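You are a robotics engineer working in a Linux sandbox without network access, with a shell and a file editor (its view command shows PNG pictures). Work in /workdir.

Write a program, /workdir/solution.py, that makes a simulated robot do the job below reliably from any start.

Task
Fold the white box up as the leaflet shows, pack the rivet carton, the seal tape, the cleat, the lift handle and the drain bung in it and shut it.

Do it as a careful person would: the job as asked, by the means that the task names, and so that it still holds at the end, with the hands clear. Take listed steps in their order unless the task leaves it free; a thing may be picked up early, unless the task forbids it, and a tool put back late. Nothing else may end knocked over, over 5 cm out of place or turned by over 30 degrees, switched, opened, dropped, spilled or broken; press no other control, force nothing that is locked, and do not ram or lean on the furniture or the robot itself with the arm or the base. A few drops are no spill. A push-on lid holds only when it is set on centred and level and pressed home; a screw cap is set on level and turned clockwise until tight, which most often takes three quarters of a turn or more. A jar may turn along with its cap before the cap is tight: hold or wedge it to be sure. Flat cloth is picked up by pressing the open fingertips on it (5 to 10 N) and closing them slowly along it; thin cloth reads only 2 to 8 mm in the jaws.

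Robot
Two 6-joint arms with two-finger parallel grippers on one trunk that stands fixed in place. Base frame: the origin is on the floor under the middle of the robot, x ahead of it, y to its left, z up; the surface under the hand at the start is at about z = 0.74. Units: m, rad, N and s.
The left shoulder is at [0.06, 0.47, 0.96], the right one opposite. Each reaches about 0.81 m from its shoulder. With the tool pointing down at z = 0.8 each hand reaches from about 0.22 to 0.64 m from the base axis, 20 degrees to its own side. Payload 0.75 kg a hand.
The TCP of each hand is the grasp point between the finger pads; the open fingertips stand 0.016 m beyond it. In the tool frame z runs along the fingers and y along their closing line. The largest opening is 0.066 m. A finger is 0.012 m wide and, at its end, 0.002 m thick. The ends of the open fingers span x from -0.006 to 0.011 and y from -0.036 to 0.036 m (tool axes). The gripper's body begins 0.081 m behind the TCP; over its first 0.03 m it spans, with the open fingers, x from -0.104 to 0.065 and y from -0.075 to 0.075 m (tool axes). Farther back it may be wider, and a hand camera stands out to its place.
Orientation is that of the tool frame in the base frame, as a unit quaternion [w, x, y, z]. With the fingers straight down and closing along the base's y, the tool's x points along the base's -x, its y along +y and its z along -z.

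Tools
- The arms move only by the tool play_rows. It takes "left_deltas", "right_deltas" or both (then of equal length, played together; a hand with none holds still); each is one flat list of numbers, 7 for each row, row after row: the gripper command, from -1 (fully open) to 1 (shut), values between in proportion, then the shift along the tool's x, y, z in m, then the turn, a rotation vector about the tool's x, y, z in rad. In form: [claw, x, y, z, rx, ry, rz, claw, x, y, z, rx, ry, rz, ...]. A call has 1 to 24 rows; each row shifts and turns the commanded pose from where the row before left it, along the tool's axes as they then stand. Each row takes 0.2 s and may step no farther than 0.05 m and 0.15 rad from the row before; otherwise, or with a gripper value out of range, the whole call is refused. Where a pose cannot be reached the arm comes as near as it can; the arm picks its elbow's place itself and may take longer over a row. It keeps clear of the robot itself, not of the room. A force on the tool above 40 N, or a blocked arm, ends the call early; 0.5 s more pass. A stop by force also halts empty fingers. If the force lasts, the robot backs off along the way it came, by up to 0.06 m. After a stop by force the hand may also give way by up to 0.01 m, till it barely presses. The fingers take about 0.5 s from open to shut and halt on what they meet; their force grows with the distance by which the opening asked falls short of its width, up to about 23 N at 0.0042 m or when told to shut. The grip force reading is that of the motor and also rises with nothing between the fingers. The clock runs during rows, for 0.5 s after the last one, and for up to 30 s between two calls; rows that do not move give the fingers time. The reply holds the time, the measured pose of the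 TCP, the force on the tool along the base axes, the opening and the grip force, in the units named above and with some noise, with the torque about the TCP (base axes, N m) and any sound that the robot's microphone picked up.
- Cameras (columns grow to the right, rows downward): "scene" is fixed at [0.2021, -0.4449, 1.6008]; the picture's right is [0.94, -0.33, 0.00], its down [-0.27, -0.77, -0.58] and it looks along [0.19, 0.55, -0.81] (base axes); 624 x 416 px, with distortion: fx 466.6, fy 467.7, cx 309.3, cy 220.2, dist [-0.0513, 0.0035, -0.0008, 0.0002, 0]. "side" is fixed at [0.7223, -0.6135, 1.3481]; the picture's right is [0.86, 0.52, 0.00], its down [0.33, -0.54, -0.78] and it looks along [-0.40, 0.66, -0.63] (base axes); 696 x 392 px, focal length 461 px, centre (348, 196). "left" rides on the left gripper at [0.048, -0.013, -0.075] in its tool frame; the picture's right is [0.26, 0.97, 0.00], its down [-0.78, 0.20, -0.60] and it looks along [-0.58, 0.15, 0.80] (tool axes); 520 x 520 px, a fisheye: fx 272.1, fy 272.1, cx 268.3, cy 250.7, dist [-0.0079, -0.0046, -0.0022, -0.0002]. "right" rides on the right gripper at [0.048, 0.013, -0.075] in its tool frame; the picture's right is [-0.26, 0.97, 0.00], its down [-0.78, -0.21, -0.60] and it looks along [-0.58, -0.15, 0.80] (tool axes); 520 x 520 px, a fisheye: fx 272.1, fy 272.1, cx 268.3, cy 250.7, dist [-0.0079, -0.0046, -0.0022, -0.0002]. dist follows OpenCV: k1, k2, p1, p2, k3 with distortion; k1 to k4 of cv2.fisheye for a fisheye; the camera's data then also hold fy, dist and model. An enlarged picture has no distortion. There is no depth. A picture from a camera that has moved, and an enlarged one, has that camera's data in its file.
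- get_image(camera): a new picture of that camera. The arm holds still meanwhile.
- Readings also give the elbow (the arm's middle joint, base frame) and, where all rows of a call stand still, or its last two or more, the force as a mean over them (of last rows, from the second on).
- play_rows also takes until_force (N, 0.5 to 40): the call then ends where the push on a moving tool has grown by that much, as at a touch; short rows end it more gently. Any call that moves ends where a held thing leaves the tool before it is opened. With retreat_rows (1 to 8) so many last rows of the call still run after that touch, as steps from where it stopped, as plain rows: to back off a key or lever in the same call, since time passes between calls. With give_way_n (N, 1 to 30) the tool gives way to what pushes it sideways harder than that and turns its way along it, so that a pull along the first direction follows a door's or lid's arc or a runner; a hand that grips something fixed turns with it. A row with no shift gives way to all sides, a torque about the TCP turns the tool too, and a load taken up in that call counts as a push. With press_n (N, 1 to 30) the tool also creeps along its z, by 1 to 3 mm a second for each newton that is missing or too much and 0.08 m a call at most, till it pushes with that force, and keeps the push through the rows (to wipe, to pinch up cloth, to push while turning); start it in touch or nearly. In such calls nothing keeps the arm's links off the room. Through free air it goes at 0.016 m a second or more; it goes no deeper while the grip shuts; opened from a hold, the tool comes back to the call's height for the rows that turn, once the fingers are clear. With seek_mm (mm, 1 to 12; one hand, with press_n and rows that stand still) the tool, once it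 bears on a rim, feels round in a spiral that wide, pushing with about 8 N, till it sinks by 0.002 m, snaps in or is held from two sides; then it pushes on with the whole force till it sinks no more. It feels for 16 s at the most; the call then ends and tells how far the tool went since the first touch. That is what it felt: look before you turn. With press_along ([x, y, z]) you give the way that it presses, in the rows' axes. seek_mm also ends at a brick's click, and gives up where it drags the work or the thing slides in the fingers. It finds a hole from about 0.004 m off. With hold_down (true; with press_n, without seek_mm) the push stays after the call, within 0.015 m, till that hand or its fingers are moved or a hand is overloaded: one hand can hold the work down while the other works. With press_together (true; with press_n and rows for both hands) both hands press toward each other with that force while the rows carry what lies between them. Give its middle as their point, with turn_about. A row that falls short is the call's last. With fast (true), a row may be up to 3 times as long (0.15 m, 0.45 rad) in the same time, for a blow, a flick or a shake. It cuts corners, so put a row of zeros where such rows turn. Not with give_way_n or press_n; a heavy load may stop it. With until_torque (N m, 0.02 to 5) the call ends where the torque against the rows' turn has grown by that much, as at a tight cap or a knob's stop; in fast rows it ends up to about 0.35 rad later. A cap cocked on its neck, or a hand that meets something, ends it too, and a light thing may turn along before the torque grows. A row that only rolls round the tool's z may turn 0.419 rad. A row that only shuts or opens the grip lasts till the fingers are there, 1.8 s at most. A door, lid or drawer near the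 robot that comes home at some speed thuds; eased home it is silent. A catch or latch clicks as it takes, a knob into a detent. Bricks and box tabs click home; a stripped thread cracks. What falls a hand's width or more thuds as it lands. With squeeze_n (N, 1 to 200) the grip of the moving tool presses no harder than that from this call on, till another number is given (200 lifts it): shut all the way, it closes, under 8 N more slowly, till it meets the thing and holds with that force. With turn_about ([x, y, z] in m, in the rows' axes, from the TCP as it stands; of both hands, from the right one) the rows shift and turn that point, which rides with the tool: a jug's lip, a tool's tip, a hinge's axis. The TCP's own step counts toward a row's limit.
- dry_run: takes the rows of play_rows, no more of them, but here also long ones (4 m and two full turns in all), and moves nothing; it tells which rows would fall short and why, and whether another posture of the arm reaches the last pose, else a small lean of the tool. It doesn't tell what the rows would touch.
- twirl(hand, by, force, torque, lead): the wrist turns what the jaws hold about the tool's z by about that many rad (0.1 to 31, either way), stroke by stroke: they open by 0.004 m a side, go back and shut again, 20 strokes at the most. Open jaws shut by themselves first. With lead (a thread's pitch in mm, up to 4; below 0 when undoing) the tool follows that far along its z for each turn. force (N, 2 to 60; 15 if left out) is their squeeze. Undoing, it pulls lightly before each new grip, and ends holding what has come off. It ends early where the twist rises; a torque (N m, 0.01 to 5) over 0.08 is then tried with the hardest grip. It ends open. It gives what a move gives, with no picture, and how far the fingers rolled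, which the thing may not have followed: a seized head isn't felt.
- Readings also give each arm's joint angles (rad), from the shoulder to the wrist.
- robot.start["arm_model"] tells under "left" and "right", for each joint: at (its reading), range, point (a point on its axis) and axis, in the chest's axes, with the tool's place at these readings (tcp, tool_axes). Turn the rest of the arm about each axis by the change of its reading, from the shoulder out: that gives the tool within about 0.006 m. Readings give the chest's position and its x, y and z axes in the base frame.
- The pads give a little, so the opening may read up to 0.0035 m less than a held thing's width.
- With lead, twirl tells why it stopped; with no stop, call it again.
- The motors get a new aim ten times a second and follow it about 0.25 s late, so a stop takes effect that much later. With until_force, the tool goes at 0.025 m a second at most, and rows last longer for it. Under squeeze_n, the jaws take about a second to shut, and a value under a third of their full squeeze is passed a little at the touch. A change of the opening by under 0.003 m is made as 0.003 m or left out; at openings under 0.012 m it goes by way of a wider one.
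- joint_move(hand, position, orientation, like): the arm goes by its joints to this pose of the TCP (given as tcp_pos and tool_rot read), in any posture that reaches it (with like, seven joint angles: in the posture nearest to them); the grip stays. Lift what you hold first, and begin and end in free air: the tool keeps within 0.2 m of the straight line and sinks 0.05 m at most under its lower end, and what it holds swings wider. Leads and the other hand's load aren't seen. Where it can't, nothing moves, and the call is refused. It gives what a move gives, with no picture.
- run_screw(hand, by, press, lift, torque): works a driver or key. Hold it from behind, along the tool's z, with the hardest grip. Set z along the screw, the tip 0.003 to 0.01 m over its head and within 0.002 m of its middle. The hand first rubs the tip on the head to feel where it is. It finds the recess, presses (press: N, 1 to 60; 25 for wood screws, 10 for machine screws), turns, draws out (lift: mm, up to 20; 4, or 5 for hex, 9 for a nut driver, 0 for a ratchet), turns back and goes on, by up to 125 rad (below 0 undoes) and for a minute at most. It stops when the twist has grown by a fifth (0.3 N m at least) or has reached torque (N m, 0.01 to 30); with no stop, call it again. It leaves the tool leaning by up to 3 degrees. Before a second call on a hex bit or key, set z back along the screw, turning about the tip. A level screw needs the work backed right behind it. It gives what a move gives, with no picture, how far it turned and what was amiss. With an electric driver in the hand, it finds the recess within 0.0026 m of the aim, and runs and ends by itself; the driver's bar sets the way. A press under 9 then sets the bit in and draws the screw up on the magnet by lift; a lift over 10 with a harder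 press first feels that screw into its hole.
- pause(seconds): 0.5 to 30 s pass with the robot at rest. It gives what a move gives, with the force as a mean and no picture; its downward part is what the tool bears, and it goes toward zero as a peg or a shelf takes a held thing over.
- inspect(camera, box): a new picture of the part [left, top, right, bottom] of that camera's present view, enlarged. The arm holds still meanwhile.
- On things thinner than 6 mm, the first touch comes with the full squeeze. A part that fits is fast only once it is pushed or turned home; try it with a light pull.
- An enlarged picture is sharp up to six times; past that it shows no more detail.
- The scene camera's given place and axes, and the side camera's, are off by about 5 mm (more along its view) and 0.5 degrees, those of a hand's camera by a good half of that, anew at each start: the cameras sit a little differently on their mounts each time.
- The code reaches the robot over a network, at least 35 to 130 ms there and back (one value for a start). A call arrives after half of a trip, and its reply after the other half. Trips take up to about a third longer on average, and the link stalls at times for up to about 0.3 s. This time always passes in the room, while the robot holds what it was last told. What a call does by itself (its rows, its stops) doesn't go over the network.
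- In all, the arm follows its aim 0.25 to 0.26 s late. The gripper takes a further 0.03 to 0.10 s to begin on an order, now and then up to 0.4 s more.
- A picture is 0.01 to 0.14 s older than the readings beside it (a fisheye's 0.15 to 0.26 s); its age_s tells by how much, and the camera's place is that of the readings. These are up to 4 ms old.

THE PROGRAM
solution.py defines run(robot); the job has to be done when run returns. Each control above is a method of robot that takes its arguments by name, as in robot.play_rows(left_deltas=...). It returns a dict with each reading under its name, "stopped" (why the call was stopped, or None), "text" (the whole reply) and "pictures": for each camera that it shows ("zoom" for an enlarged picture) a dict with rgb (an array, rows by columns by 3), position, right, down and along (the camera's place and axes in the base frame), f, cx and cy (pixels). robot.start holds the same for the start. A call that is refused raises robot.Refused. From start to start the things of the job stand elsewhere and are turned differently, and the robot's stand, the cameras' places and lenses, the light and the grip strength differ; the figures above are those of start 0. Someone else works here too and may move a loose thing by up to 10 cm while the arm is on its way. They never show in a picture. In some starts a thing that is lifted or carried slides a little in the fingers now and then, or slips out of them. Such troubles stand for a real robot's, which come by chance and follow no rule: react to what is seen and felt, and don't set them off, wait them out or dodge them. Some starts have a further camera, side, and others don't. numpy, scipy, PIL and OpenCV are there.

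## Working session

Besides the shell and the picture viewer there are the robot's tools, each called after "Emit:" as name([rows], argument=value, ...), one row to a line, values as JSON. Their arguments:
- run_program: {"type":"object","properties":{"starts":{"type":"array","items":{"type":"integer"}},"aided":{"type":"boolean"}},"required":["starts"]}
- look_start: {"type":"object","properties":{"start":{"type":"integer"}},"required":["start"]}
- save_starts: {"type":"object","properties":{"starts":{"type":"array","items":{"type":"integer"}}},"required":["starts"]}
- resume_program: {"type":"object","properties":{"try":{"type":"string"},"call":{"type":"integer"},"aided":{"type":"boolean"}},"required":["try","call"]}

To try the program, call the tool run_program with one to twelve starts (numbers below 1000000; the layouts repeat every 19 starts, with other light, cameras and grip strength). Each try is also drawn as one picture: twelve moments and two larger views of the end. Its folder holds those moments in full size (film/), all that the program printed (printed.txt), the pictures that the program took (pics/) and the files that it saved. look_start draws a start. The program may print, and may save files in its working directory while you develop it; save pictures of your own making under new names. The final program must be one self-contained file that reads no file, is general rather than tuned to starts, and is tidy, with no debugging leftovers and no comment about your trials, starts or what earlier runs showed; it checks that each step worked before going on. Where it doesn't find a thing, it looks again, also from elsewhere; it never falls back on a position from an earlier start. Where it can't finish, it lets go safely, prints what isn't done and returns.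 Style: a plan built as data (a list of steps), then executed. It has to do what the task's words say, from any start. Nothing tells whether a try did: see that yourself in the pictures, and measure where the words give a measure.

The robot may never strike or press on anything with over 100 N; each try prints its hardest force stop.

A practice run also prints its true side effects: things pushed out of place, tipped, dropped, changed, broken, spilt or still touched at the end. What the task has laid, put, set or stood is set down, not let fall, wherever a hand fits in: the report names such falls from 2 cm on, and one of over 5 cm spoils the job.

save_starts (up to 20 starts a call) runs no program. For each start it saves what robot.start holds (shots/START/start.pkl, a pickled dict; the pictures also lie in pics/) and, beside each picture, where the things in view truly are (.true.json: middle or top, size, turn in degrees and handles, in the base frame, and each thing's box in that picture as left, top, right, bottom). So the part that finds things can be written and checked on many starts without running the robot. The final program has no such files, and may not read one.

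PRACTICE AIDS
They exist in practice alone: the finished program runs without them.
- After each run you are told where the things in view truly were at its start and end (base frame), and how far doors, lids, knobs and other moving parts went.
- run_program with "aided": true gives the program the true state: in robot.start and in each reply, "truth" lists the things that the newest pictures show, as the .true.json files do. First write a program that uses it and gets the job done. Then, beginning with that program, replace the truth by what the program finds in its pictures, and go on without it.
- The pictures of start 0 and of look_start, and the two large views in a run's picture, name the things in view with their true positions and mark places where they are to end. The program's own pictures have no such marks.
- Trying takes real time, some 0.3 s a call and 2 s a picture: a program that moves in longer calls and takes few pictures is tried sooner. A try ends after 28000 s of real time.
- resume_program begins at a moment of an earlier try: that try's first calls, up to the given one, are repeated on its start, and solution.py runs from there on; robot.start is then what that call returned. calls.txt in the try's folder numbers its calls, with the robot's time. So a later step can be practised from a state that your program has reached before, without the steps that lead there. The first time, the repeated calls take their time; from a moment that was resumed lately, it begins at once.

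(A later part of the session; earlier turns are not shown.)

```bash
cd /workdir && ls runs/088_start209/*.jpg | xargs -n1 basename | tr '\n' ' ' | cut -c1-900; python3 dev/mont.py 3 420 runs/088_start209/p06[0-9]_left.jpg runs/088_start209/p099_left.jpg
```

```text
p002_scene.jpg p003_side.jpg p005_left.jpg p007_left.jpg p009_left.jpg p011_left.jpg p013_left.jpg p016_left.jpg p018_left.jpg p021_right.jpg p023_right.jpg p025_right.jpg p027_right.jpg p030_right.jpg p032_right.jpg p035_right.jpg p037_right.jpg p039_right.jpg p050_scene.jpg p051_right.jpg p052_left.jpg p053_side.jpg p057_scene.jpg p058_left.jpg p059_side.jpg p068_left.jpg p072_scene.jpg p073_left.jpg p074_side.jpg p075_scene.jpg p079_left.jpg p081_right.jpg p082_scene.jpg p083_right.jpg p084_left.jpg p085_side.jpg p088_scene.jpg p089_left.jpg p090_side.jpg p099_left.jpg p103_scene.jpg p104_left.jpg p105_side.jpg p106_scene.jpg p110_left.jpg p112_right.jpg p113_scene.jpg p114_right.jpg p115_left.jpg p116_side.jpg p119_scene.jpg p120_left.jpg p121_side.jpg p130_left.jpg p134_scene.jpg p135_left.jpg p136_side.jpg p137_scene.jpg p141_left.jpg p143_right.jpg p144_scene.jpg p145_right.jpg p1
```

View /workdir/pics/a.png

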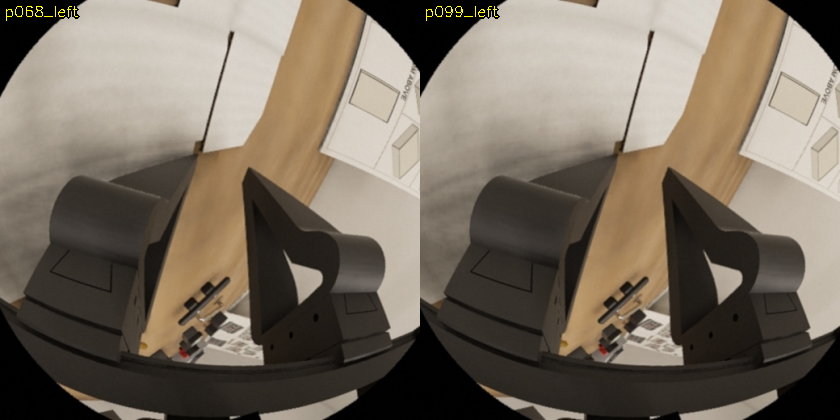

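```bash
cd /workdir && cat dev/load.py; cat > /tmp/g.py <<'E'
import sys,re,glob
exec(open('/workdir/dev/load.py').read())
np.set_printoptions(precision=1,suppress=True,linewidth=250)
for run,k in [('088_start209',0),('088_start209',1),('088_start209',3),('088_start227',0),('088_start227',1),('088_start214',0),('088_start213',0),('079_start2',0),('079_start49',0),('088_start216',0),('088_start226',0)]:
    j,L=load(run)
    a=int(re.findall(r'^(\d+) roll \|',open(f'runs/{run}/out.txt').read(),re.M)[k])
    pic=max(n for n in L if n<a-3 and L[n]['kind']=='pic' and any(t['name']=='white box' for t in L[n]['truth'] or []))
    T=[t for t in L[pic]['truth'] if t['name']=='white box'][0]; c=np.array(T['centre']); R=rz(np.radians(T['yaw']))
    print(run,a,c*1000,T['yaw'])
    for n in range(pic+1,a+1):
        e=L.get(n)
        if e and 'r' in e:
            r=e['r']; j.rig.reply=r; t=j.rig.tip('left'); g=r['left_grip_width']
            y=t[:3,1]*np.sign(t[:3,1]@R[:,0])
            print('  ',n,(t[:3,3]-y*g/2-[c[0],c[1],.74])@R*1000, 'y',y@R*57.3,'F',np.array(r['left_ft_force'])@R,round(g*1000,1))
E
python3 /tmp/g.py
```

```text
exec(open('/workdir/dev/off.py').read())
import zlib,glob
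def unplain(o):
    if isinstance(o, dict):
        d = {k: unplain(v) for k, v in o.items()}
        if '__cls' in d:
            x = object.__new__(globals()[d.pop('__cls')]); x.__dict__.update(d); return x
        return d
    if isinstance(o, (list, tuple)): return type(o)(unplain(v) for v in o)
    return o
def load(run,n=None):
    d=sorted(glob.glob(f'/workdir/runs/{run}*'))[0]
    n=n or max(int(f.split('_')[-1][:-4]) for f in glob.glob(d+'/snap_*'))
    return unplain(pickle.loads(zlib.decompress(open(f'{d}/snap_{n}.pkl','rb').read()))[1]),{e['n']:e for e in pickle.load(open(d+'/log.pkl','rb'))}
088_start209 67 [305. 183. 742.] -2.0
   60 [ 105.5 -143.5    2.7] y [57.3 -0.1  0. ] F [ 7.5 -8.3 -2. ] 50.1
   61 [ 103.6 -143.5    2.6] y [57.3  0.   0.1] F [ 9.2 -7.4 -1. ] 49.8
   62 [ 102.1 -143.5    2.6] y [57.3  0.1  0.2] F [ 8.4 -6.8 -1.1] 49.8
   63 [ 102.  -143.6    2.6] y [57.3  0.1  0.4] F [ 8.6 -6.  -0.6] 49.8
   64 [ 101.4 -143.3    2.7] y [57.3  0.1  0.4] F [ 8.9 -6.8  1.5] 49.8
   65 [  95.3 -137.3    2.6] y [57.3 -0.7  0.4] F [ 5.9 -7.6 -0.2] 49.8
   66 [  95.1 -137.3    2.5] y [57.3 -0.7  0.3] F [ 4.7 -7.2  6.5] 49.8
   67 [  97.6 -134.2    4.5] y [39.4  0.5 41.6] F [-2.2  4.8 27.4] 25.5
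088_start209 98 [300. 190. 742.] -3.0
   91 [ 103.3 -143.     2.6] y [57.3  0.3  0. ] F [ 6.4 -7.  -1.8] 50.1
   92 [ 103.2 -143.1    2.6] y [57.3  0.5 -0. ] F [ 6.6 -6.4 -0.3] 50.1
   93 [ 103.3 -143.1    2.5] y [57.3  0.5  0.2] F [ 3.5 -1.9  1. ] 49.8
   94 [ 103.3 -143.2    2.4] y [57.3  0.5  0.2] F [ 6.7 -4.9  4.1] 50.1
   95 [ 103.5 -143.2    2.4] y [57.3  0.5  0.4] F [ 4.5 -3.8  5.8] 50.1
   96 [ 100.1 -136.7    2.5] y [57.3  0.1  0.3] F [ 7.  -8.4  1.2] 49.8
   97 [  99.9 -136.3    2.3] y [57.3 -0.1  0.5] F [ 1.  -3.8  6.3] 49.6
   98 [ 104.6 -133.1    4.6] y [39.5  1.2 41.5] F [ 2.   0.6 23.3] 25.2
088_start209 174 [293. 208. 742.] -1.0
   167 [ 104.6 -143.     5.3] y [57.3  0.3 -0.1] F [ 6.7 -4.2  1. ] 50.1
   168 [ 104.7 -143.2    5. ] y [57.3  0.4  0.2] F [ 3.2 -2.5  7.2] 50.1
   169 [ 104.7 -143.2    4.9] y [57.3  0.4  0.2] F [ 2.2  0.3 12.9] 50.1
   170 [ 104.6 -143.6    2.4] y [57.3  0.5  0.5] F [ 3.7  0.8 12.1] 50.1
   171 [ 104.8 -143.7    2.4] y [57.3  0.5  0.6] F [ 3.7  0.9 13.8] 50.1
   172 [ 100.8 -138.4    2.8] y [57.3  0.4  0.8] F [ 4.9 -8.5  3. ] 49.8
   173 [ 100.8 -138.4    2.6] y [57.3  0.4  0.9] F [ 4.5 -5.9 11.7] 49.8
   174 [ 100.3 -138.8    3.7] y [39.3  1.  41.7] F [ 0.5  0.2 27.9] 24.9
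088_start227 63 [337. 206. 742.] 17.0
   59 [ 102.8 -147.4    0.5] y [57.3 -0.  -0.1] F [  7.4 -10.   -1.7] 49.9
   60 [ 100.4 -145.9    0.7] y [57.3  0.  -0.2] F [ 6.8 -9.2 -2.2] 49.9
   61 [  97.1 -134.8    0.7] y [57.3 -0.3 -0.2] F [ 4.7 -8.6 -2.4] 49.9
   62 [  97.2 -134.4    0.7] y [57.3 -0.6 -0. ] F [ 3.1 -6.3  5.4] 49.9
   63 [ 106.4 -131.1    2.8] y [39.6  0.8 41.4] F [ 1.9  2.4 21.8] 25.4
088_start227 91 [329. 216. 742.] 18.0
   88 [  99.7 -147.4    0.9] y [57.3 -0.3 -0.1] F [ 5.3 -8.  -3.4] 49.5
   89 [ 100.8 -134.     0.8] y [57.3 -0.3 -0.3] F [ 4.5 -7.7 -2.6] 49.5
   90 [ 100.8 -133.7    0.5] y [57.3 -0.3 -0.1] F [ 3.7 -5.5  4.1] 49.5
   91 [ 104.5 -131.2    1.9] y [39.5  0.4 41.5] F [-0.9  9.6 27.6] 34.3
088_start214 74 [329. 227. 742.] 4.0
   69 [ 101.3 -140.     0.2] y [57.3 -0.6 -0.2] F [ 6.8 -6.4 -1.9] 50.0
   70 [  99.5 -140.2    1.1] y [57.3 -0.6 -0.1] F [ 7.6 -6.2 -3.6] 50.0
   71 [  99.1 -126.6    2.4] y [57.3 -0.6 -0.1] F [ 6.3 -7.1 -2.8] 50.0
   72 [  98.7 -126.1    1.9] y [57.3 -0.5 -0.2] F [ 1.2 -1.1  0. ] 50.0
   73 [  99.8 -123.8    0.9] y [55.2  1.3 15.4] F [-0.2  0.4  1.5] 27.9
   74 [ 100.4 -124.     2.8] y [40.3  0.8 40.7] F [ 1.5  1.1 19.9] 26.0
088_start213 64 [357. 227. 742.] 4.0
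   58 [ 104.6 -137.2    0. ] y [57.3 -0.   0.1] F [ 8.4 -8.1 -2.5] 50.0
   59 [ 103.4 -136.9   -0. ] y [57.3  0.  -0. ] F [ 8.3 -6.3 -1.6] 50.0
   60 [ 103.  -136.8    0.1] y [57.3 -0.   0. ] F [ 7.9 -7.9 -1.4] 50.0
   61 [ 101.1 -124.3    0.5] y [57.3 -0.4 -0.2] F [ 6.9 -6.6 -2.5] 50.0
   62 [ 101.3 -124.1    0.1] y [57.3 -0.4  0. ] F [ 5.3 -5.9  3.3] 50.0
   63 [ 101.8 -120.9    1.6] y [39.6  0.6 41.4] F [-0.9 -0.7  3.2] 27.9
   64 [ 102.2 -120.9    1.3] y [39.6  0.6 41.4] F [-4.9  9.4 24.6] 25.7
079_start2 84 [363. 213. 742.] -18.0
   81 [  98.3 -141.3    0.4] y [57.3 -0.7 -0.1] F [ 9.1 -6.4 -2.6] 50.4
   82 [ 100.7 -127.     0.6] y [57.3 -0.4 -0.2] F [ 9.3 -5.4 -2.7] 50.4
   83 [ 100.5 -126.6    0.4] y [57.3 -0.6 -0.1] F [ 4.  -3.5  0.9] 50.4
   84 [  99.9 -124.4    2. ] y [39.6  0.5 41.4] F [0.3 1.3 2.4] 27.5
079_start49 85 [392. 247. 742.] -16.0
   80 [ 101.7 -139.     0.1] y [57.3 -0.6  0.1] F [10.7 -4.9 -1.9] 50.4
   81 [ 101.1 -138.8    0.2] y [57.3 -0.6  0.1] F [ 9.2 -5.  -2.4] 50.4
   82 [ 100.8 -125.5    0.3] y [57.3 -0.3 -0. ] F [ 8.6 -5.7 -2.5] 50.4
   83 [ 100.1 -124.6    0.1] y [57.3 -0.4 -0.1] F [0.  0.  1.7] 50.4
   84 [ 100.1 -124.8    1.5] y [39.5  0.5 41.5] F [-0.9 -0.4  3.2] 27.5
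   85 [ 100.2 -124.4    1.5] y [40.   0.4 41. ] F [-3.2  4.4 24.7] 24.0
088_start216 64 [320. 181. 742.] 19.0
   61 [ 103.3 -142.7    1.9] y [57.3  0.1 -0.1] F [ 3.2 -7.7 -2.2] 49.9
   62 [ 103.1 -129.     1.2] y [57.3 -0.  -0.2] F [ 4.2 -9.1 -2.5] 49.9
   63 [ 103.2 -128.9    0.9] y [57.3 -0.  -0.1] F [-0.7 -1.2  4.3] 49.9
   64 [ 105.7 -127.2    1.7] y [39.8  0.8 41.2] F [-0.5  5.6 24.9] 34.2
088_start226 64 [320. 190. 742.] 27.0
   60 [ 104.4 -142.4    0.4] y [57.3  0.  -0. ] F [ 5.  -8.9 -2.7] 49.9
   61 [ 101.6 -141.     0.5] y [57.3 -0.2  0. ] F [ 4.5 -7.8 -3.4] 49.9
   62 [ 102.1 -127.5    1.7] y [57.3 -0.4  0. ] F [ 3.4 -8.5 -2.9] 49.9
   63 [ 101.2 -125.7    0.8] y [57.3 -0.4 -0.1] F [ 0.6 -0.6  0.6] 49.9
   64 [ 103.5 -124.7    1.8] y [39.9  0.3 41.1] F [ 0.1  6.9 25.7] 34.3
```

```bash
cd /workdir && sed -n '1,60p' dev/vision.py | cut -c1-170; python3 - <<'E'
import cv2
a=cv2.imread('/workdir/runs/088_start209/p058_left.jpg'); b=cv2.imread('/workdir/runs/088_start209/p068_left.jpg')
f=lambda im:cv2.resize(im[60:330,140:410],None,fx=2.4,fy=2.4,interpolation=cv2.INTER_CUBIC)
cv2.imwrite('/workdir/pics/a.png',cv2.hconcat([f(a),f(b)]))
E
```

```text
# ---------------------------------------------------------------- the box and how it is seen
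TABLE, BOARD = 0.74, 0.003
UP = np.array([0.0, 0.0, 1.0])


def box_panels():
    """Each panel: parent, a point of its crease, the way out from it, outline (mm), cut edges."""
    def both(half):
        return half + [(-u, v) for u, v in half[::-1]]

    tabs = [(99.2, -132.5), (95.8, -179.7), (73.5, -179.7), (71.5, -182.7), (40.5, -182.7), (38.5, -179.7)]
    out = {
        "base": (None, (0, 0), (1, 0), both([(101.5, -76.5), (101.5, 76.5)]), []),
        "front": ("base", (0, -76.5), (0, -1), both([(103, -76.5), (103, -125.6)]), [0, 2]),
        "top": ("front", (0, -125.6), (0, -1), both([(99.2, -125.6), (99.2, -132.5)]), [0, 2]),
        "inner": ("top", (0, -132.5), (0, -1), both(tabs), range(11)),
        "back": ("base", (0, 76.5), (0, 1), both([(101.8, 76.5), (101.8, 125.6)]), [0, 2]),
        "lid": ("back", (0, 125.6), (0, 1), both([(96.5, 125.6), (96.5, 268.5)]), []),
        "flap": ("lid", (0, 268.5), (0, 1), both([(92.7, 268.5), (81, 310)]), [0, 1, 2]),
    }
    for s, name in ((-1, "near"), (1, "far")):
        def at(points):
            return [(s * u, v) for u, v in points]
        out[name] = ("base", (s * 101.5, 0), (s, 0), at([(101.5, -74), (151, -74), (151, 74), (101.5, 74)]), [1])
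        out[name + " front ear"] = (name, (s * 127, -73), (0, -1), at(
            [(105.2, -73), (105.2, -133.5), (139, -133.5), (149.2, -113.5), (149.2, -73)]), range(4))
        out[name + " back ear"] = (name, (s * 127, 73), (0, 1), at(
            [(105, 73), (105, 129.6), (139, 129.6), (149.2, 109.6), (149.2, 73)]), range(4))
        out[name + " wing"] = ("lid", (s * 96.5, 197), (s, 0), at(
            [(96.5, 132), (104.5, 133.5), (113.5, 138.5), (122, 148.5), (130, 160), (138.5, 177), (138.5, 246.5),
             (96.5, 263)]), range(7))
    return out


PANELS = box_panels()
NAMES = list(PANELS)
INDEX = {name: k for k, name in enumerate(NAMES)}
OUTLINES = [np.array(PANELS[name][3], float) / 1000 for name in NAMES]


def cut_edges(step=0.004):
    """Points along the cut edges of the flat blank: panel, place, outward normal."""
    rows = []
    slots = [np.array([(37.7, -72.7), (37.7, -68), (74.5, -68), (74.5, -72.7)]) * [s, 1] / 1000 for s in (-1, 1)]
    shapes = [(k, OUTLINES[k], PANELS[name][4], 1) for k, name in enumerate(NAMES)]
    for k, poly, cuts, out in shapes + [(0, slot, [1, 3], -1) for slot in slots]:
        nxt = np.roll(poly, -1, 0)
        turn = out * np.sign(np.sum(poly[:, 0] * nxt[:, 1] - poly[:, 1] * nxt[:, 0]))
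        for e in cuts:
            d = nxt[e] - poly[e]
            count = int(np.linalg.norm(d) / step)
            rows += [[k, *(poly[e] + d * (j + 0.5) / count), 0, *(turn * unit([d[1], -d[0]])), 0] for j in range(count)]
    rows = np.array(rows)
    return rows[:, 0].astype(int), rows[:, 1:4], rows[:, 4:7]


def carried_by():
    """[i, k] tells whether the crease of panel k moves panel i."""
```

View /workdir/pics/a.png

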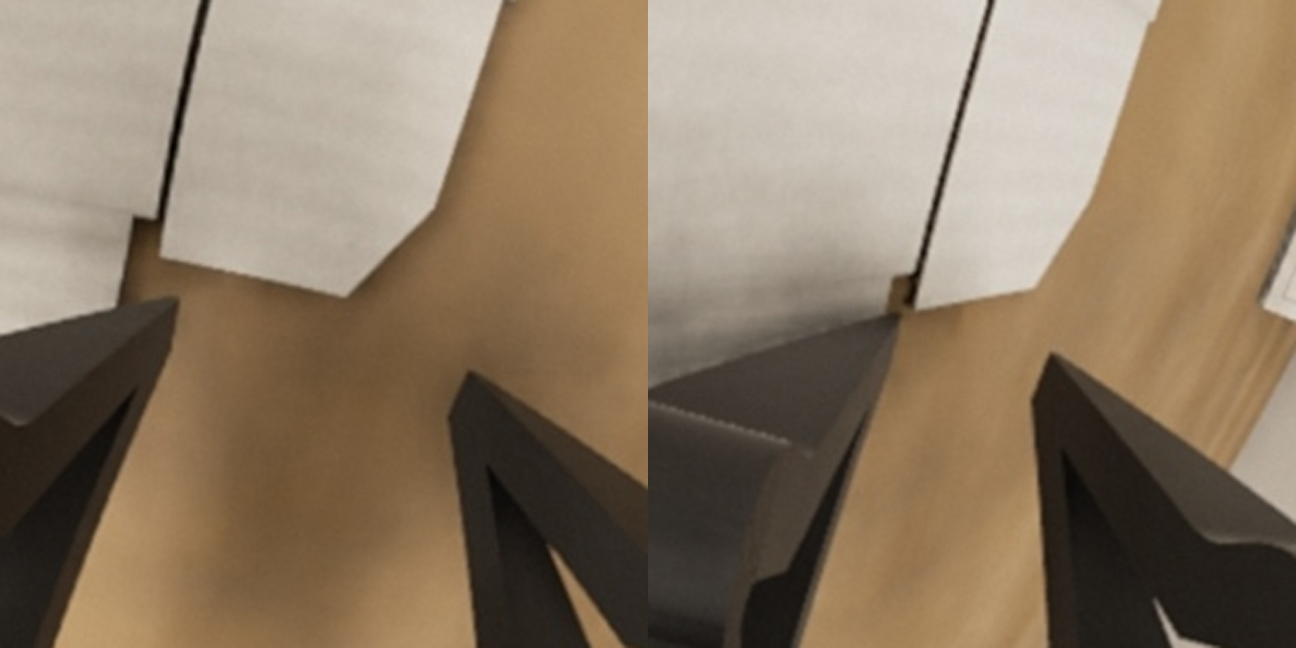

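```bash
cd /workdir && cat > /tmp/e.py <<'E'
exec(open('/workdir/dev/ed.py').read())
ed('job','''        for force in (0, 5):
            rig.move(speed=0.03, left=ear_pinch(box, s, 101.3, -129.5, 50, force))
''','''        rig.move(speed=0.03, left=ear_pinch(box, s, 101.3, -129.5, 50, 0))
        rig.settle("left", 0.0015, (0, 1, 0), yaw=box.yaw)
        rig.move(speed=0.03, left=ear_pinch(box, s, 101.3, -129.5, 50))
        show("notch", "left")
''')
ed('rig','''axes=(1, 1, 1), tries=4, squeeze=200):
        """Trim the aim till the free fingertips are at their goal."""''','''axes=(1, 1, 1), tries=4, squeeze=200, yaw=0):
        """Trim the aim till the free fingertips are at their goal, along these axes (the base's, turned by yaw)."""''',
'miss = self.miss(hand) * axes','miss = rz(yaw) @ (self.miss(hand) @ rz(yaw) * axes)')
E
python3 /tmp/e.py; sed -i 's/^UNTIL, TRIES = .*/UNTIL, TRIES = 3, 3/' dev/all.py; python3 dev/mk.py all 088_start209 40
```

```text
(no output)
```

Emit:
resume_program(try="088_start209", call=40, aided=true)

```text
start 209: the program ran to its end; ended at 239 s after 107 calls; force stops 0; side effects: none; picture: runs/092_start209/film.png
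truly, at the start (base frame, m): white box middle [0.323, 0.141, 0.741], turned -16.0 degrees; rivet carton middle [0.587, -0.137, 0.75], turned -1.0 degrees; white box inside top [0.323, 0.143, 0.743], turned -16.0 degrees; seal tape middle [0.674, -0.138, 0.749], turned 147.0 degrees; cleat middle [0.443, -0.148, 0.749], turned -155.0 degrees; lift handle middle [0.492, -0.263, 0.75], turned 152.0 degrees; drain bung middle [0.324, -0.156, 0.75], turned 24.0 degrees; white box front wall middle [0.294, 0.044, 0.741], turned to -0.0 degrees (shut 90.0, open 0.0); white box wall top middle [0.287, 0.017, 0.741], turned to -0.0 degrees (shut 90.0, open 0.0); white box right side middle [0.444, 0.106, 0.741], turned to 0.0 degrees (shut 90.0, open 0.0); white box right front ear middle [0.415, 0.008, 0.741], turned to -0.0 degrees (shut 90.0, open 0.0); white box inner wall middle [0.279, -0.009, 0.741], turned to -0.0 degrees (shut 90.0, open 0.0); white box back wall middle [0.351, 0.238, 0.741], turned to -0.0 degrees (shut 90.0, open 0.0); lamp rocker middle [0.37, -0.33, 0.759], turned -87.0 degrees; white box left side middle [0.202, 0.177, 0.741], turned to 0.0 degrees (shut 90.0, open 0.0); white box right back ear middle [0.472, 0.203, 0.741], turned to 0.0 degrees (shut 90.0, open 0.0)
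truly, at the end (base frame, m): white box middle [0.289, 0.225, 0.742], turned -1.0 degrees; rivet carton middle [0.587, -0.137, 0.75], turned -1.0 degrees; white box inside top [0.289, 0.227, 0.743], turned -1.0 degrees; seal tape middle [0.674, -0.138, 0.749], turned 147.0 degrees; cleat middle [0.443, -0.148, 0.749], turned -155.0 degrees; lift handle middle [0.492, -0.263, 0.75], turned 152.0 degrees; drain bung middle [0.324, -0.156, 0.75], turned 24.0 degrees; white box right side middle [0.415, 0.223, 0.742], turned to 0.0 degrees (shut 90.0, open 0.0); white box right front ear middle [0.413, 0.12, 0.742], turned to 0.4 degrees (shut 90.0, open 0.0); white box right back ear middle [0.416, 0.324, 0.742], turned to 0.0 degrees (shut 90.0, open 0.0); white box front wall middle [0.287, 0.124, 0.742], turned to -0.0 degrees (shut 90.0, open 0.0); white box back wall middle [0.29, 0.326, 0.742], turned to 0.0 degrees (shut 90.0, open 0.0); white box wall top middle [0.287, 0.096, 0.742], turned to -0.3 degrees (shut 90.0, open 0.0); white box inner wall middle [0.286, 0.068, 0.742], turned to 0.6 degrees (shut 90.0, open 0.0); white box right lid wing middle [0.407, 0.423, 0.742], turned to 0.0 degrees (shut 90.0, open 0.0); white box lid middle [0.292, 0.422, 0.741], turned to 0.0 degrees (shut 90.0, open 0.0)
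truly, parts that move: white box front wall turns from 90 (shut) to 0 (open) degrees: -0 at the start, -0 to -0 on the way, -0 at the end; white box wall top turns from 90 (shut) to 0 (open) degrees: -0 at the start, -0.4 to -0 on the way, -0.3 at the end; white box right side turns from 90 (shut) to 0 (open) degrees: 0 at the start, 0 to 0 on the way, 0 at the end; white box right front ear turns from 90 (shut) to 0 (open) degrees: -0 at the start, -0 to 0.4 on the way, 0.4 at the end; white box inner wall turns from 90 (shut) to 0 (open) degrees: -0 at the start, -0 to 0.6 on the way, 0.6 at the end; white box back wall turns from 90 (shut) to 0 (open) degrees: -0 at the start, -0 to -0 on the way, 0 at the end; white box left side turns from 90 (shut) to 0 (open) degrees: 0 at the start, 0 to 0.2 on the way, 0.2 at the end; white box right back ear turns from 90 (shut) to 0 (open) degrees: 0 at the start, 0 to 0 on the way, 0 at the end
```

```bash
cd /workdir && W=150 bash dev/p.sh 092
```

```text
place -22 > 5 [295. 173. 5.] ['7 left joints@0', '7 right joints@0']
seen 54 1002/1147 off[0 0]-0
seen 60 760/867 off[-1 0]-0
70 notch | l [117.5 -130.6 2.7] e[-8.8 -1.1 2.7] F[5. -7. 7.] g49.8
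71 roll | l [104.8 -125.9 13.4] e[-12.3 4.6 -3.2] F[-3.2 5.2 28. ] g25.5
pic 72 off[-6 13]1
seen 78 913/1077 far~-0 off[0 0]-0 far=0
TROUBLE 78 fold the far side up - the side did not come off the table ['fold_side', 'start_side']
pic 79 off[0 0]-0
seen 89 1401/1547 far~-1 ffe~0 fbe~0 off[-1 0]-0 fbe=0 ffe=0
seen 94 717/835 off[-1 0]-0 near=0(-4)
104 notch | l [118.7 -129.3 2.7] e[-7.6 0.2 2.7] F[0.9 -4.5 4.7] g49.8
105 roll | l [107.9 -127.4 13.6] e[-9.3 3.1 -3. ] F[0.6 1.1 25.6] g25.2
pic 106 off[-4 10]1
seen 112 895/1034 far~-0 off[1 0]0 far=0
TROUBLE 112 fold the far side up - the side did not come off the table ['fold_side', 'start_side']
pic 113 off[1 0]0
seen 123 1324/1456 far~-1 ffe~0 fbe~0 off[0 0]0 fbe=0 ffe=0
seen 128 705/820 off[0 0]0 near=0(-5)
138 notch | l [123.9 -129.8 5.6] e[-2.4 -0.3 5.6] F[4. -6.5 15.6] g49.8
139 roll | l [112.2 -128. 13. ] e[-5. 2.5 -3.6] F[3.6 -2.5 27. ] g24.6
pic 140 off[0 9]1
seen 146 840/964 far~-0 off[1 0]-0 far=0
TROUBLE 146 fold the far side up - the side did not come off the table ['fold_side', 'start_side']
pic 147 off[1 0]-0
== 147 end
```

```bash
cd /workdir && cat > /tmp/e.py <<'E'
exec(open('/workdir/dev/ed.py').read())
ed('job','''        self.go("left", ear_pinch(self.box, s, 106, -143, 50, 0), 0.014)
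        self.watch("left")
        box = self.box
        rig.move(speed=0.03, left=[ear_pinch(box, s, u, -143, 50, 0) for u in (106, 100.8)])
        rig.settle("left", 0.001, (1, 0, 1))
        rig.move(speed=0.03, left=ear_pinch(box, s, 101.3, -129.5, 50, 0))
        rig.settle("left", 0.0015, (0, 1, 0), yaw=box.yaw)
        rig.move(speed=0.03, left=ear_pinch(box, s, 101.3, -129.5, 50))
''','''        self.go("left", ear_pinch(self.box, s, 105, -166, 50, 0), 0.014)
        self.watch("left")
        box, slit = self.box, (102.3, 103.4, 101.2)[self.attempt % 3]
        rig.move(speed=0.03, left=ear_pinch(box, s, 105, -164, 50, 0))
        rig.creep("left", [ear_pinch(box, s, slit, v, 50, 0) for v in (-158, -153, -149, -145, -141, -136, -130)])
        rig.move(speed=0.03, left=ear_pinch(box, s, slit, -129.5, 50))
''','[ear_pinch(box, s, 106, -143, 50, 0)] + ear_roll','[ear_pinch(box, s, 105, -166, 50, 0)] + ear_roll')
ed('rig','''axes=(1, 1, 1), tries=4, squeeze=200, yaw=0):
        """Trim the aim till the free fingertips are at their goal, along these axes (the base's, turned by yaw)."""''','''axes=(1, 1, 1), tries=4, squeeze=200):
        """Trim the aim till the free fingertips are at their goal."""''','miss = rz(yaw) @ (self.miss(hand) @ rz(yaw) * axes)',
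'miss = self.miss(hand) * axes')
put('rig','''
    def learn_trim(self, hand):
        self.trim[hand] = self.trim[hand] + 0.4 * self.miss(hand)

    def creep(self, hand, goals):
        """Go through goals in a row, trimming the aim at each, while the joints keep sliding one way."""
        for k, goal in enumerate(goals):
            self.move(speed=0.03, trims={hand: self.trim[hand] + 0.5 * (k > 0) * self.miss(hand)}, **{hand: goal})
            show("creep", hand)
''')
ed('all','            try:\n','            j.attempt = attempt\n            try:\n')
E
python3 /tmp/e.py; bash dev/f.sh job __init__; python3 dev/mk.py all 088_start209 40
```

```text
    def __init__(self, robot):
        self.rig, self.box, self.taken_at = Rig(robot), None, {}
        self.things = {entry[0]: Thing(*entry) for entry in THINGS}
```

Emit:
resume_program(try="088_start209", call=40, aided=true)

```text
start 209: the program ran to its end; ended at 235 s after 100 calls; force stops 0; side effects: kit box front is still touched; picture: runs/093_start209/film.png
truly, at the start (base frame, m): white box middle [0.323, 0.141, 0.741], turned -16.0 degrees; rivet carton middle [0.587, -0.137, 0.75], turned -1.0 degrees; white box inside top [0.323, 0.143, 0.743], turned -16.0 degrees; seal tape middle [0.674, -0.138, 0.749], turned 147.0 degrees; cleat middle [0.443, -0.148, 0.749], turned -155.0 degrees; lift handle middle [0.492, -0.263, 0.75], turned 152.0 degrees; drain bung middle [0.324, -0.156, 0.75], turned 24.0 degrees; white box front wall middle [0.294, 0.044, 0.741], turned to -0.0 degrees (shut 90.0, open 0.0); white box wall top middle [0.287, 0.017, 0.741], turned to -0.0 degrees (shut 90.0, open 0.0); white box right side middle [0.444, 0.106, 0.741], turned to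 0.0 degrees (shut 90.0, open 0.0); white box right front ear middle [0.415, 0.008, 0.741], turned to -0.0 degrees (shut 90.0, open 0.0); white box inner wall middle [0.279, -0.009, 0.741], turned to -0.0 degrees (shut 90.0, open 0.0); white box back wall middle [0.351, 0.238, 0.741], turned to -0.0 degrees (shut 90.0, open 0.0); lamp rocker middle [0.37, -0.33, 0.759], turned -87.0 degrees; white box left side middle [0.202, 0.177, 0.741], turned to 0.0 degrees (shut 90.0, open 0.0); white box right back ear middle [0.472, 0.203, 0.741], turned to 0.0 degrees (shut 90.0, open 0.0)
truly, at the end (base frame, m): white box middle [0.436, 0.196, 0.742], turned -12.0 degrees; rivet carton middle [0.587, -0.137, 0.75], turned -1.0 degrees; white box inside top [0.436, 0.198, 0.743], turned -12.0 degrees; seal tape middle [0.674, -0.138, 0.749], turned 147.0 degrees; cleat middle [0.443, -0.148, 0.749], turned -155.0 degrees; lift handle middle [0.492, -0.263, 0.75], turned 152.0 degrees; drain bung middle [0.324, -0.156, 0.75], turned 24.0 degrees; white box front wall middle [0.414, 0.097, 0.741], turned to -0.0 degrees (shut 90.0, open 0.0); white box wall top middle [0.408, 0.07, 0.741], turned to 0.2 degrees (shut 90.0, open 0.0); white box inner wall middle [0.402, 0.044, 0.742], turned to 0.1 degrees (shut 90.0, open 0.0); white box left front ear middle [0.307, 0.121, 0.766], turned to -13.7 degrees (shut 90.0, open 0.0); white box left side middle [0.336, 0.219, 0.766], turned to 86.7 degrees (shut 90.0, open 0.0); white box right front ear middle [0.519, 0.073, 0.766], turned to -7.8 degrees (shut 90.0, open 0.0); white box left back ear middle [0.351, 0.318, 0.766], turned to -13.9 degrees (shut 90.0, open 0.0); white box right side middle [0.537, 0.174, 0.766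], turned to 85.4 degrees (shut 90.0, open 0.0); white box back wall middle [0.458, 0.295, 0.742], turned to -0.0 degrees (shut 90.0, open 0.0)
truly, parts that move: white box front wall turns from 90 (shut) to 0 (open) degrees: -0 at the start, -0.2 to 0.1 on the way, -0 at the end; white box wall top turns from 90 (shut) to 0 (open) degrees: -0 at the start, -0.1 to 0.2 on the way, 0.2 at the end; white box right side turns from 90 (shut) to 0 (open) degrees: 0 at the start, 0 to 146.4 on the way, 85.4 at the end; white box right front ear turns from 90 (shut) to 0 (open) degrees: -0 at the start, -23 to -0 on the way, -7.8 at the end; white box inner wall turns from 90 (shut) to 0 (open) degrees: -0 at the start, -0 to 0.1 on the way, 0.1 at the end; white box back wall turns from 90 (shut) to 0 (open) degrees: -0 at the start, -0 to 0.1 on the way, -0 at the end; white box left side turns from 90 (shut) to 0 (open) degrees: 0 at the start, 0 to 150.8 on the way, 86.7 at the end; white box right back ear turns from 90 (shut) to 0 (open) degrees: 0 at the start, -23.3 to 0 on the way, -8 at the end
```

```bash
cd /workdir && W=150 bash dev/p.sh 093
```

```text
place -36 > 5 [300. 199. 2.] ['6 left joints@0', '6 right joints@0']
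seen 54 1030/1187 off[1 -1]-0
seen 60 733/862 off[0 -1]-0
62 creep | l [128.5 -162.3 2.6] e[1.2 -4.3 1.6] F[6.9 -8.4 -0.8] g50.1
63 creep | l [127.2 -156.4 2.9] e[-0.1 -3.4 1.9] F[6.2 -8.5 -1.9] g50.1
64 creep | l [126.5 -152.2 2.9] e[-0.8 -3.2 1.9] F[6.2 -8.4 -1.3] g50.1
65 creep | l [126.2 -148. 2.8] e[-1.1 -3. 1.8] F[5.8 -8.2 -0.7] g50.1
66 creep | l [126.1 -143.3 2.8] e[-1.2 -2.3 1.8] F[5.2 -8.9 0. ] g49.8
67 creep | l [126.9 -137.9 2.8] e[-0.4 -1.9 1.8] F[5.8 -8.2 0.2] g50.1
68 creep | l [127.8 -130.9 2.7] e[0.5 -0.9 1.7] F[4.8 -7.5 0.1] g50.1
69 notch | l [127.8 -130.5 2.6] e[0.5 -1. 2.6] F[4.9 -8.6 5.7] g50.1
70 roll | l [115. -125.8 15.6] e[-2.2 4.7 -1. ] F[-6.8 8.3 33.5] g33.9
pic 71 off[-15 -4]6 far=47
seen 77 824/949 far~20 off[1 0]-0 far=21
88 over | l [49.5 -9.9 18.5] e[17.7 0.1 12. ] F[3.3 2.9 20.7] g60.8
pic 89 off[0 1]1 far=146 fbe=-23 ffe=-23
seen 94 632/777 far~85 ffe~-8 fbe~-8 off[0 -1]0 far=86 fbe=-8 ffe=-8
== 94 fold the far side up
place -43 > 3 [415. 213. -2.] ['4 left joints@2', '5 right joints@0']
seen 104 1056/1164 off[0 -1]0
seen 109 959/1042 off[-1 0]0
111 creep | l [-129.5 -161. 3.1] e[-2.2 -3. 2.1] F[1.9 -6.8 -1.3] g49.6
112 creep | l [-128.5 -155.5 3. ] e[-1.2 -2.5 2. ] F[1.6 -6.7 -2.7] g49.6
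113 creep | l [-128.3 -151.1 2.9] e[-1. -2.1 1.9] F[1.8 -6.1 -1.3] g49.6
114 creep | l [-127.8 -148.6 2.9] e[-0.5 -3.6 1.9] F[2.3 -7.5 0. ] g49.8
115 creep | l [-126.7 -143.3 3. ] e[0.6 -2.3 2. ] F[1.2 -6.7 0.8] g49.6
116 creep | l [-126.5 -138.1 2.9] e[0.8 -2.1 1.9] F[2.2 -6.9 1.9] g49.6
117 creep | l [-126.2 -133. 3.2] e[1.1 -3. 2.2] F[1.9 -7.2 2.1] g49.6
118 notch | l [-126.3 -132.1 3.2] e[1. -2.6 3.2] F[0.7 -6.2 4.8] g49.6
119 roll | l [-117.9 -133. 15.7] e[-0.7 -2.5 -0.9] F[-14.1 6.2 30.9] g33.6
pic 120 off[19 -18]-9 near=46
seen 126 923/1111 near~20 off[1 -1]-0 near=20
134 over | l [-44.3 -9.9 17. ] e[-7.6 0.1 6. ] F[-14.7 6. 23.9] g61.3
pic 135 off[4 -1]-0 nbe=-36 near=151 nfe=-36
?? call 136 (-1, 'the other arm', 0) fold_side>raise_side
seen 140 860/1023 near~86 nfe~-13 nbe~-13 off[0 -2]0 nbe=-14 near=87 nfe=-14
== 140 fold the near side up
== 140 end
```

```bash
cd /workdir && cat > /tmp/e.py <<'E'
exec(open('/workdir/dev/ed.py').read())
ed('job','self.rig, self.box, self.taken_at = Rig(robot), None, {}','self.rig, self.box, self.taken_at, self.attempt = Rig(robot), None, {}, 0')
ed('rig','''            show("creep", hand)
''','')
E
python3 /tmp/e.py; sed -i 's/^UNTIL, TRIES = .*/UNTIL, TRIES = 99, 5/' dev/all.py; python3 dev/mk.py all; rm -rf /tmp/dev_ctx12; cp -r dev /tmp/dev_ctx12
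```

```text
(no output)
```

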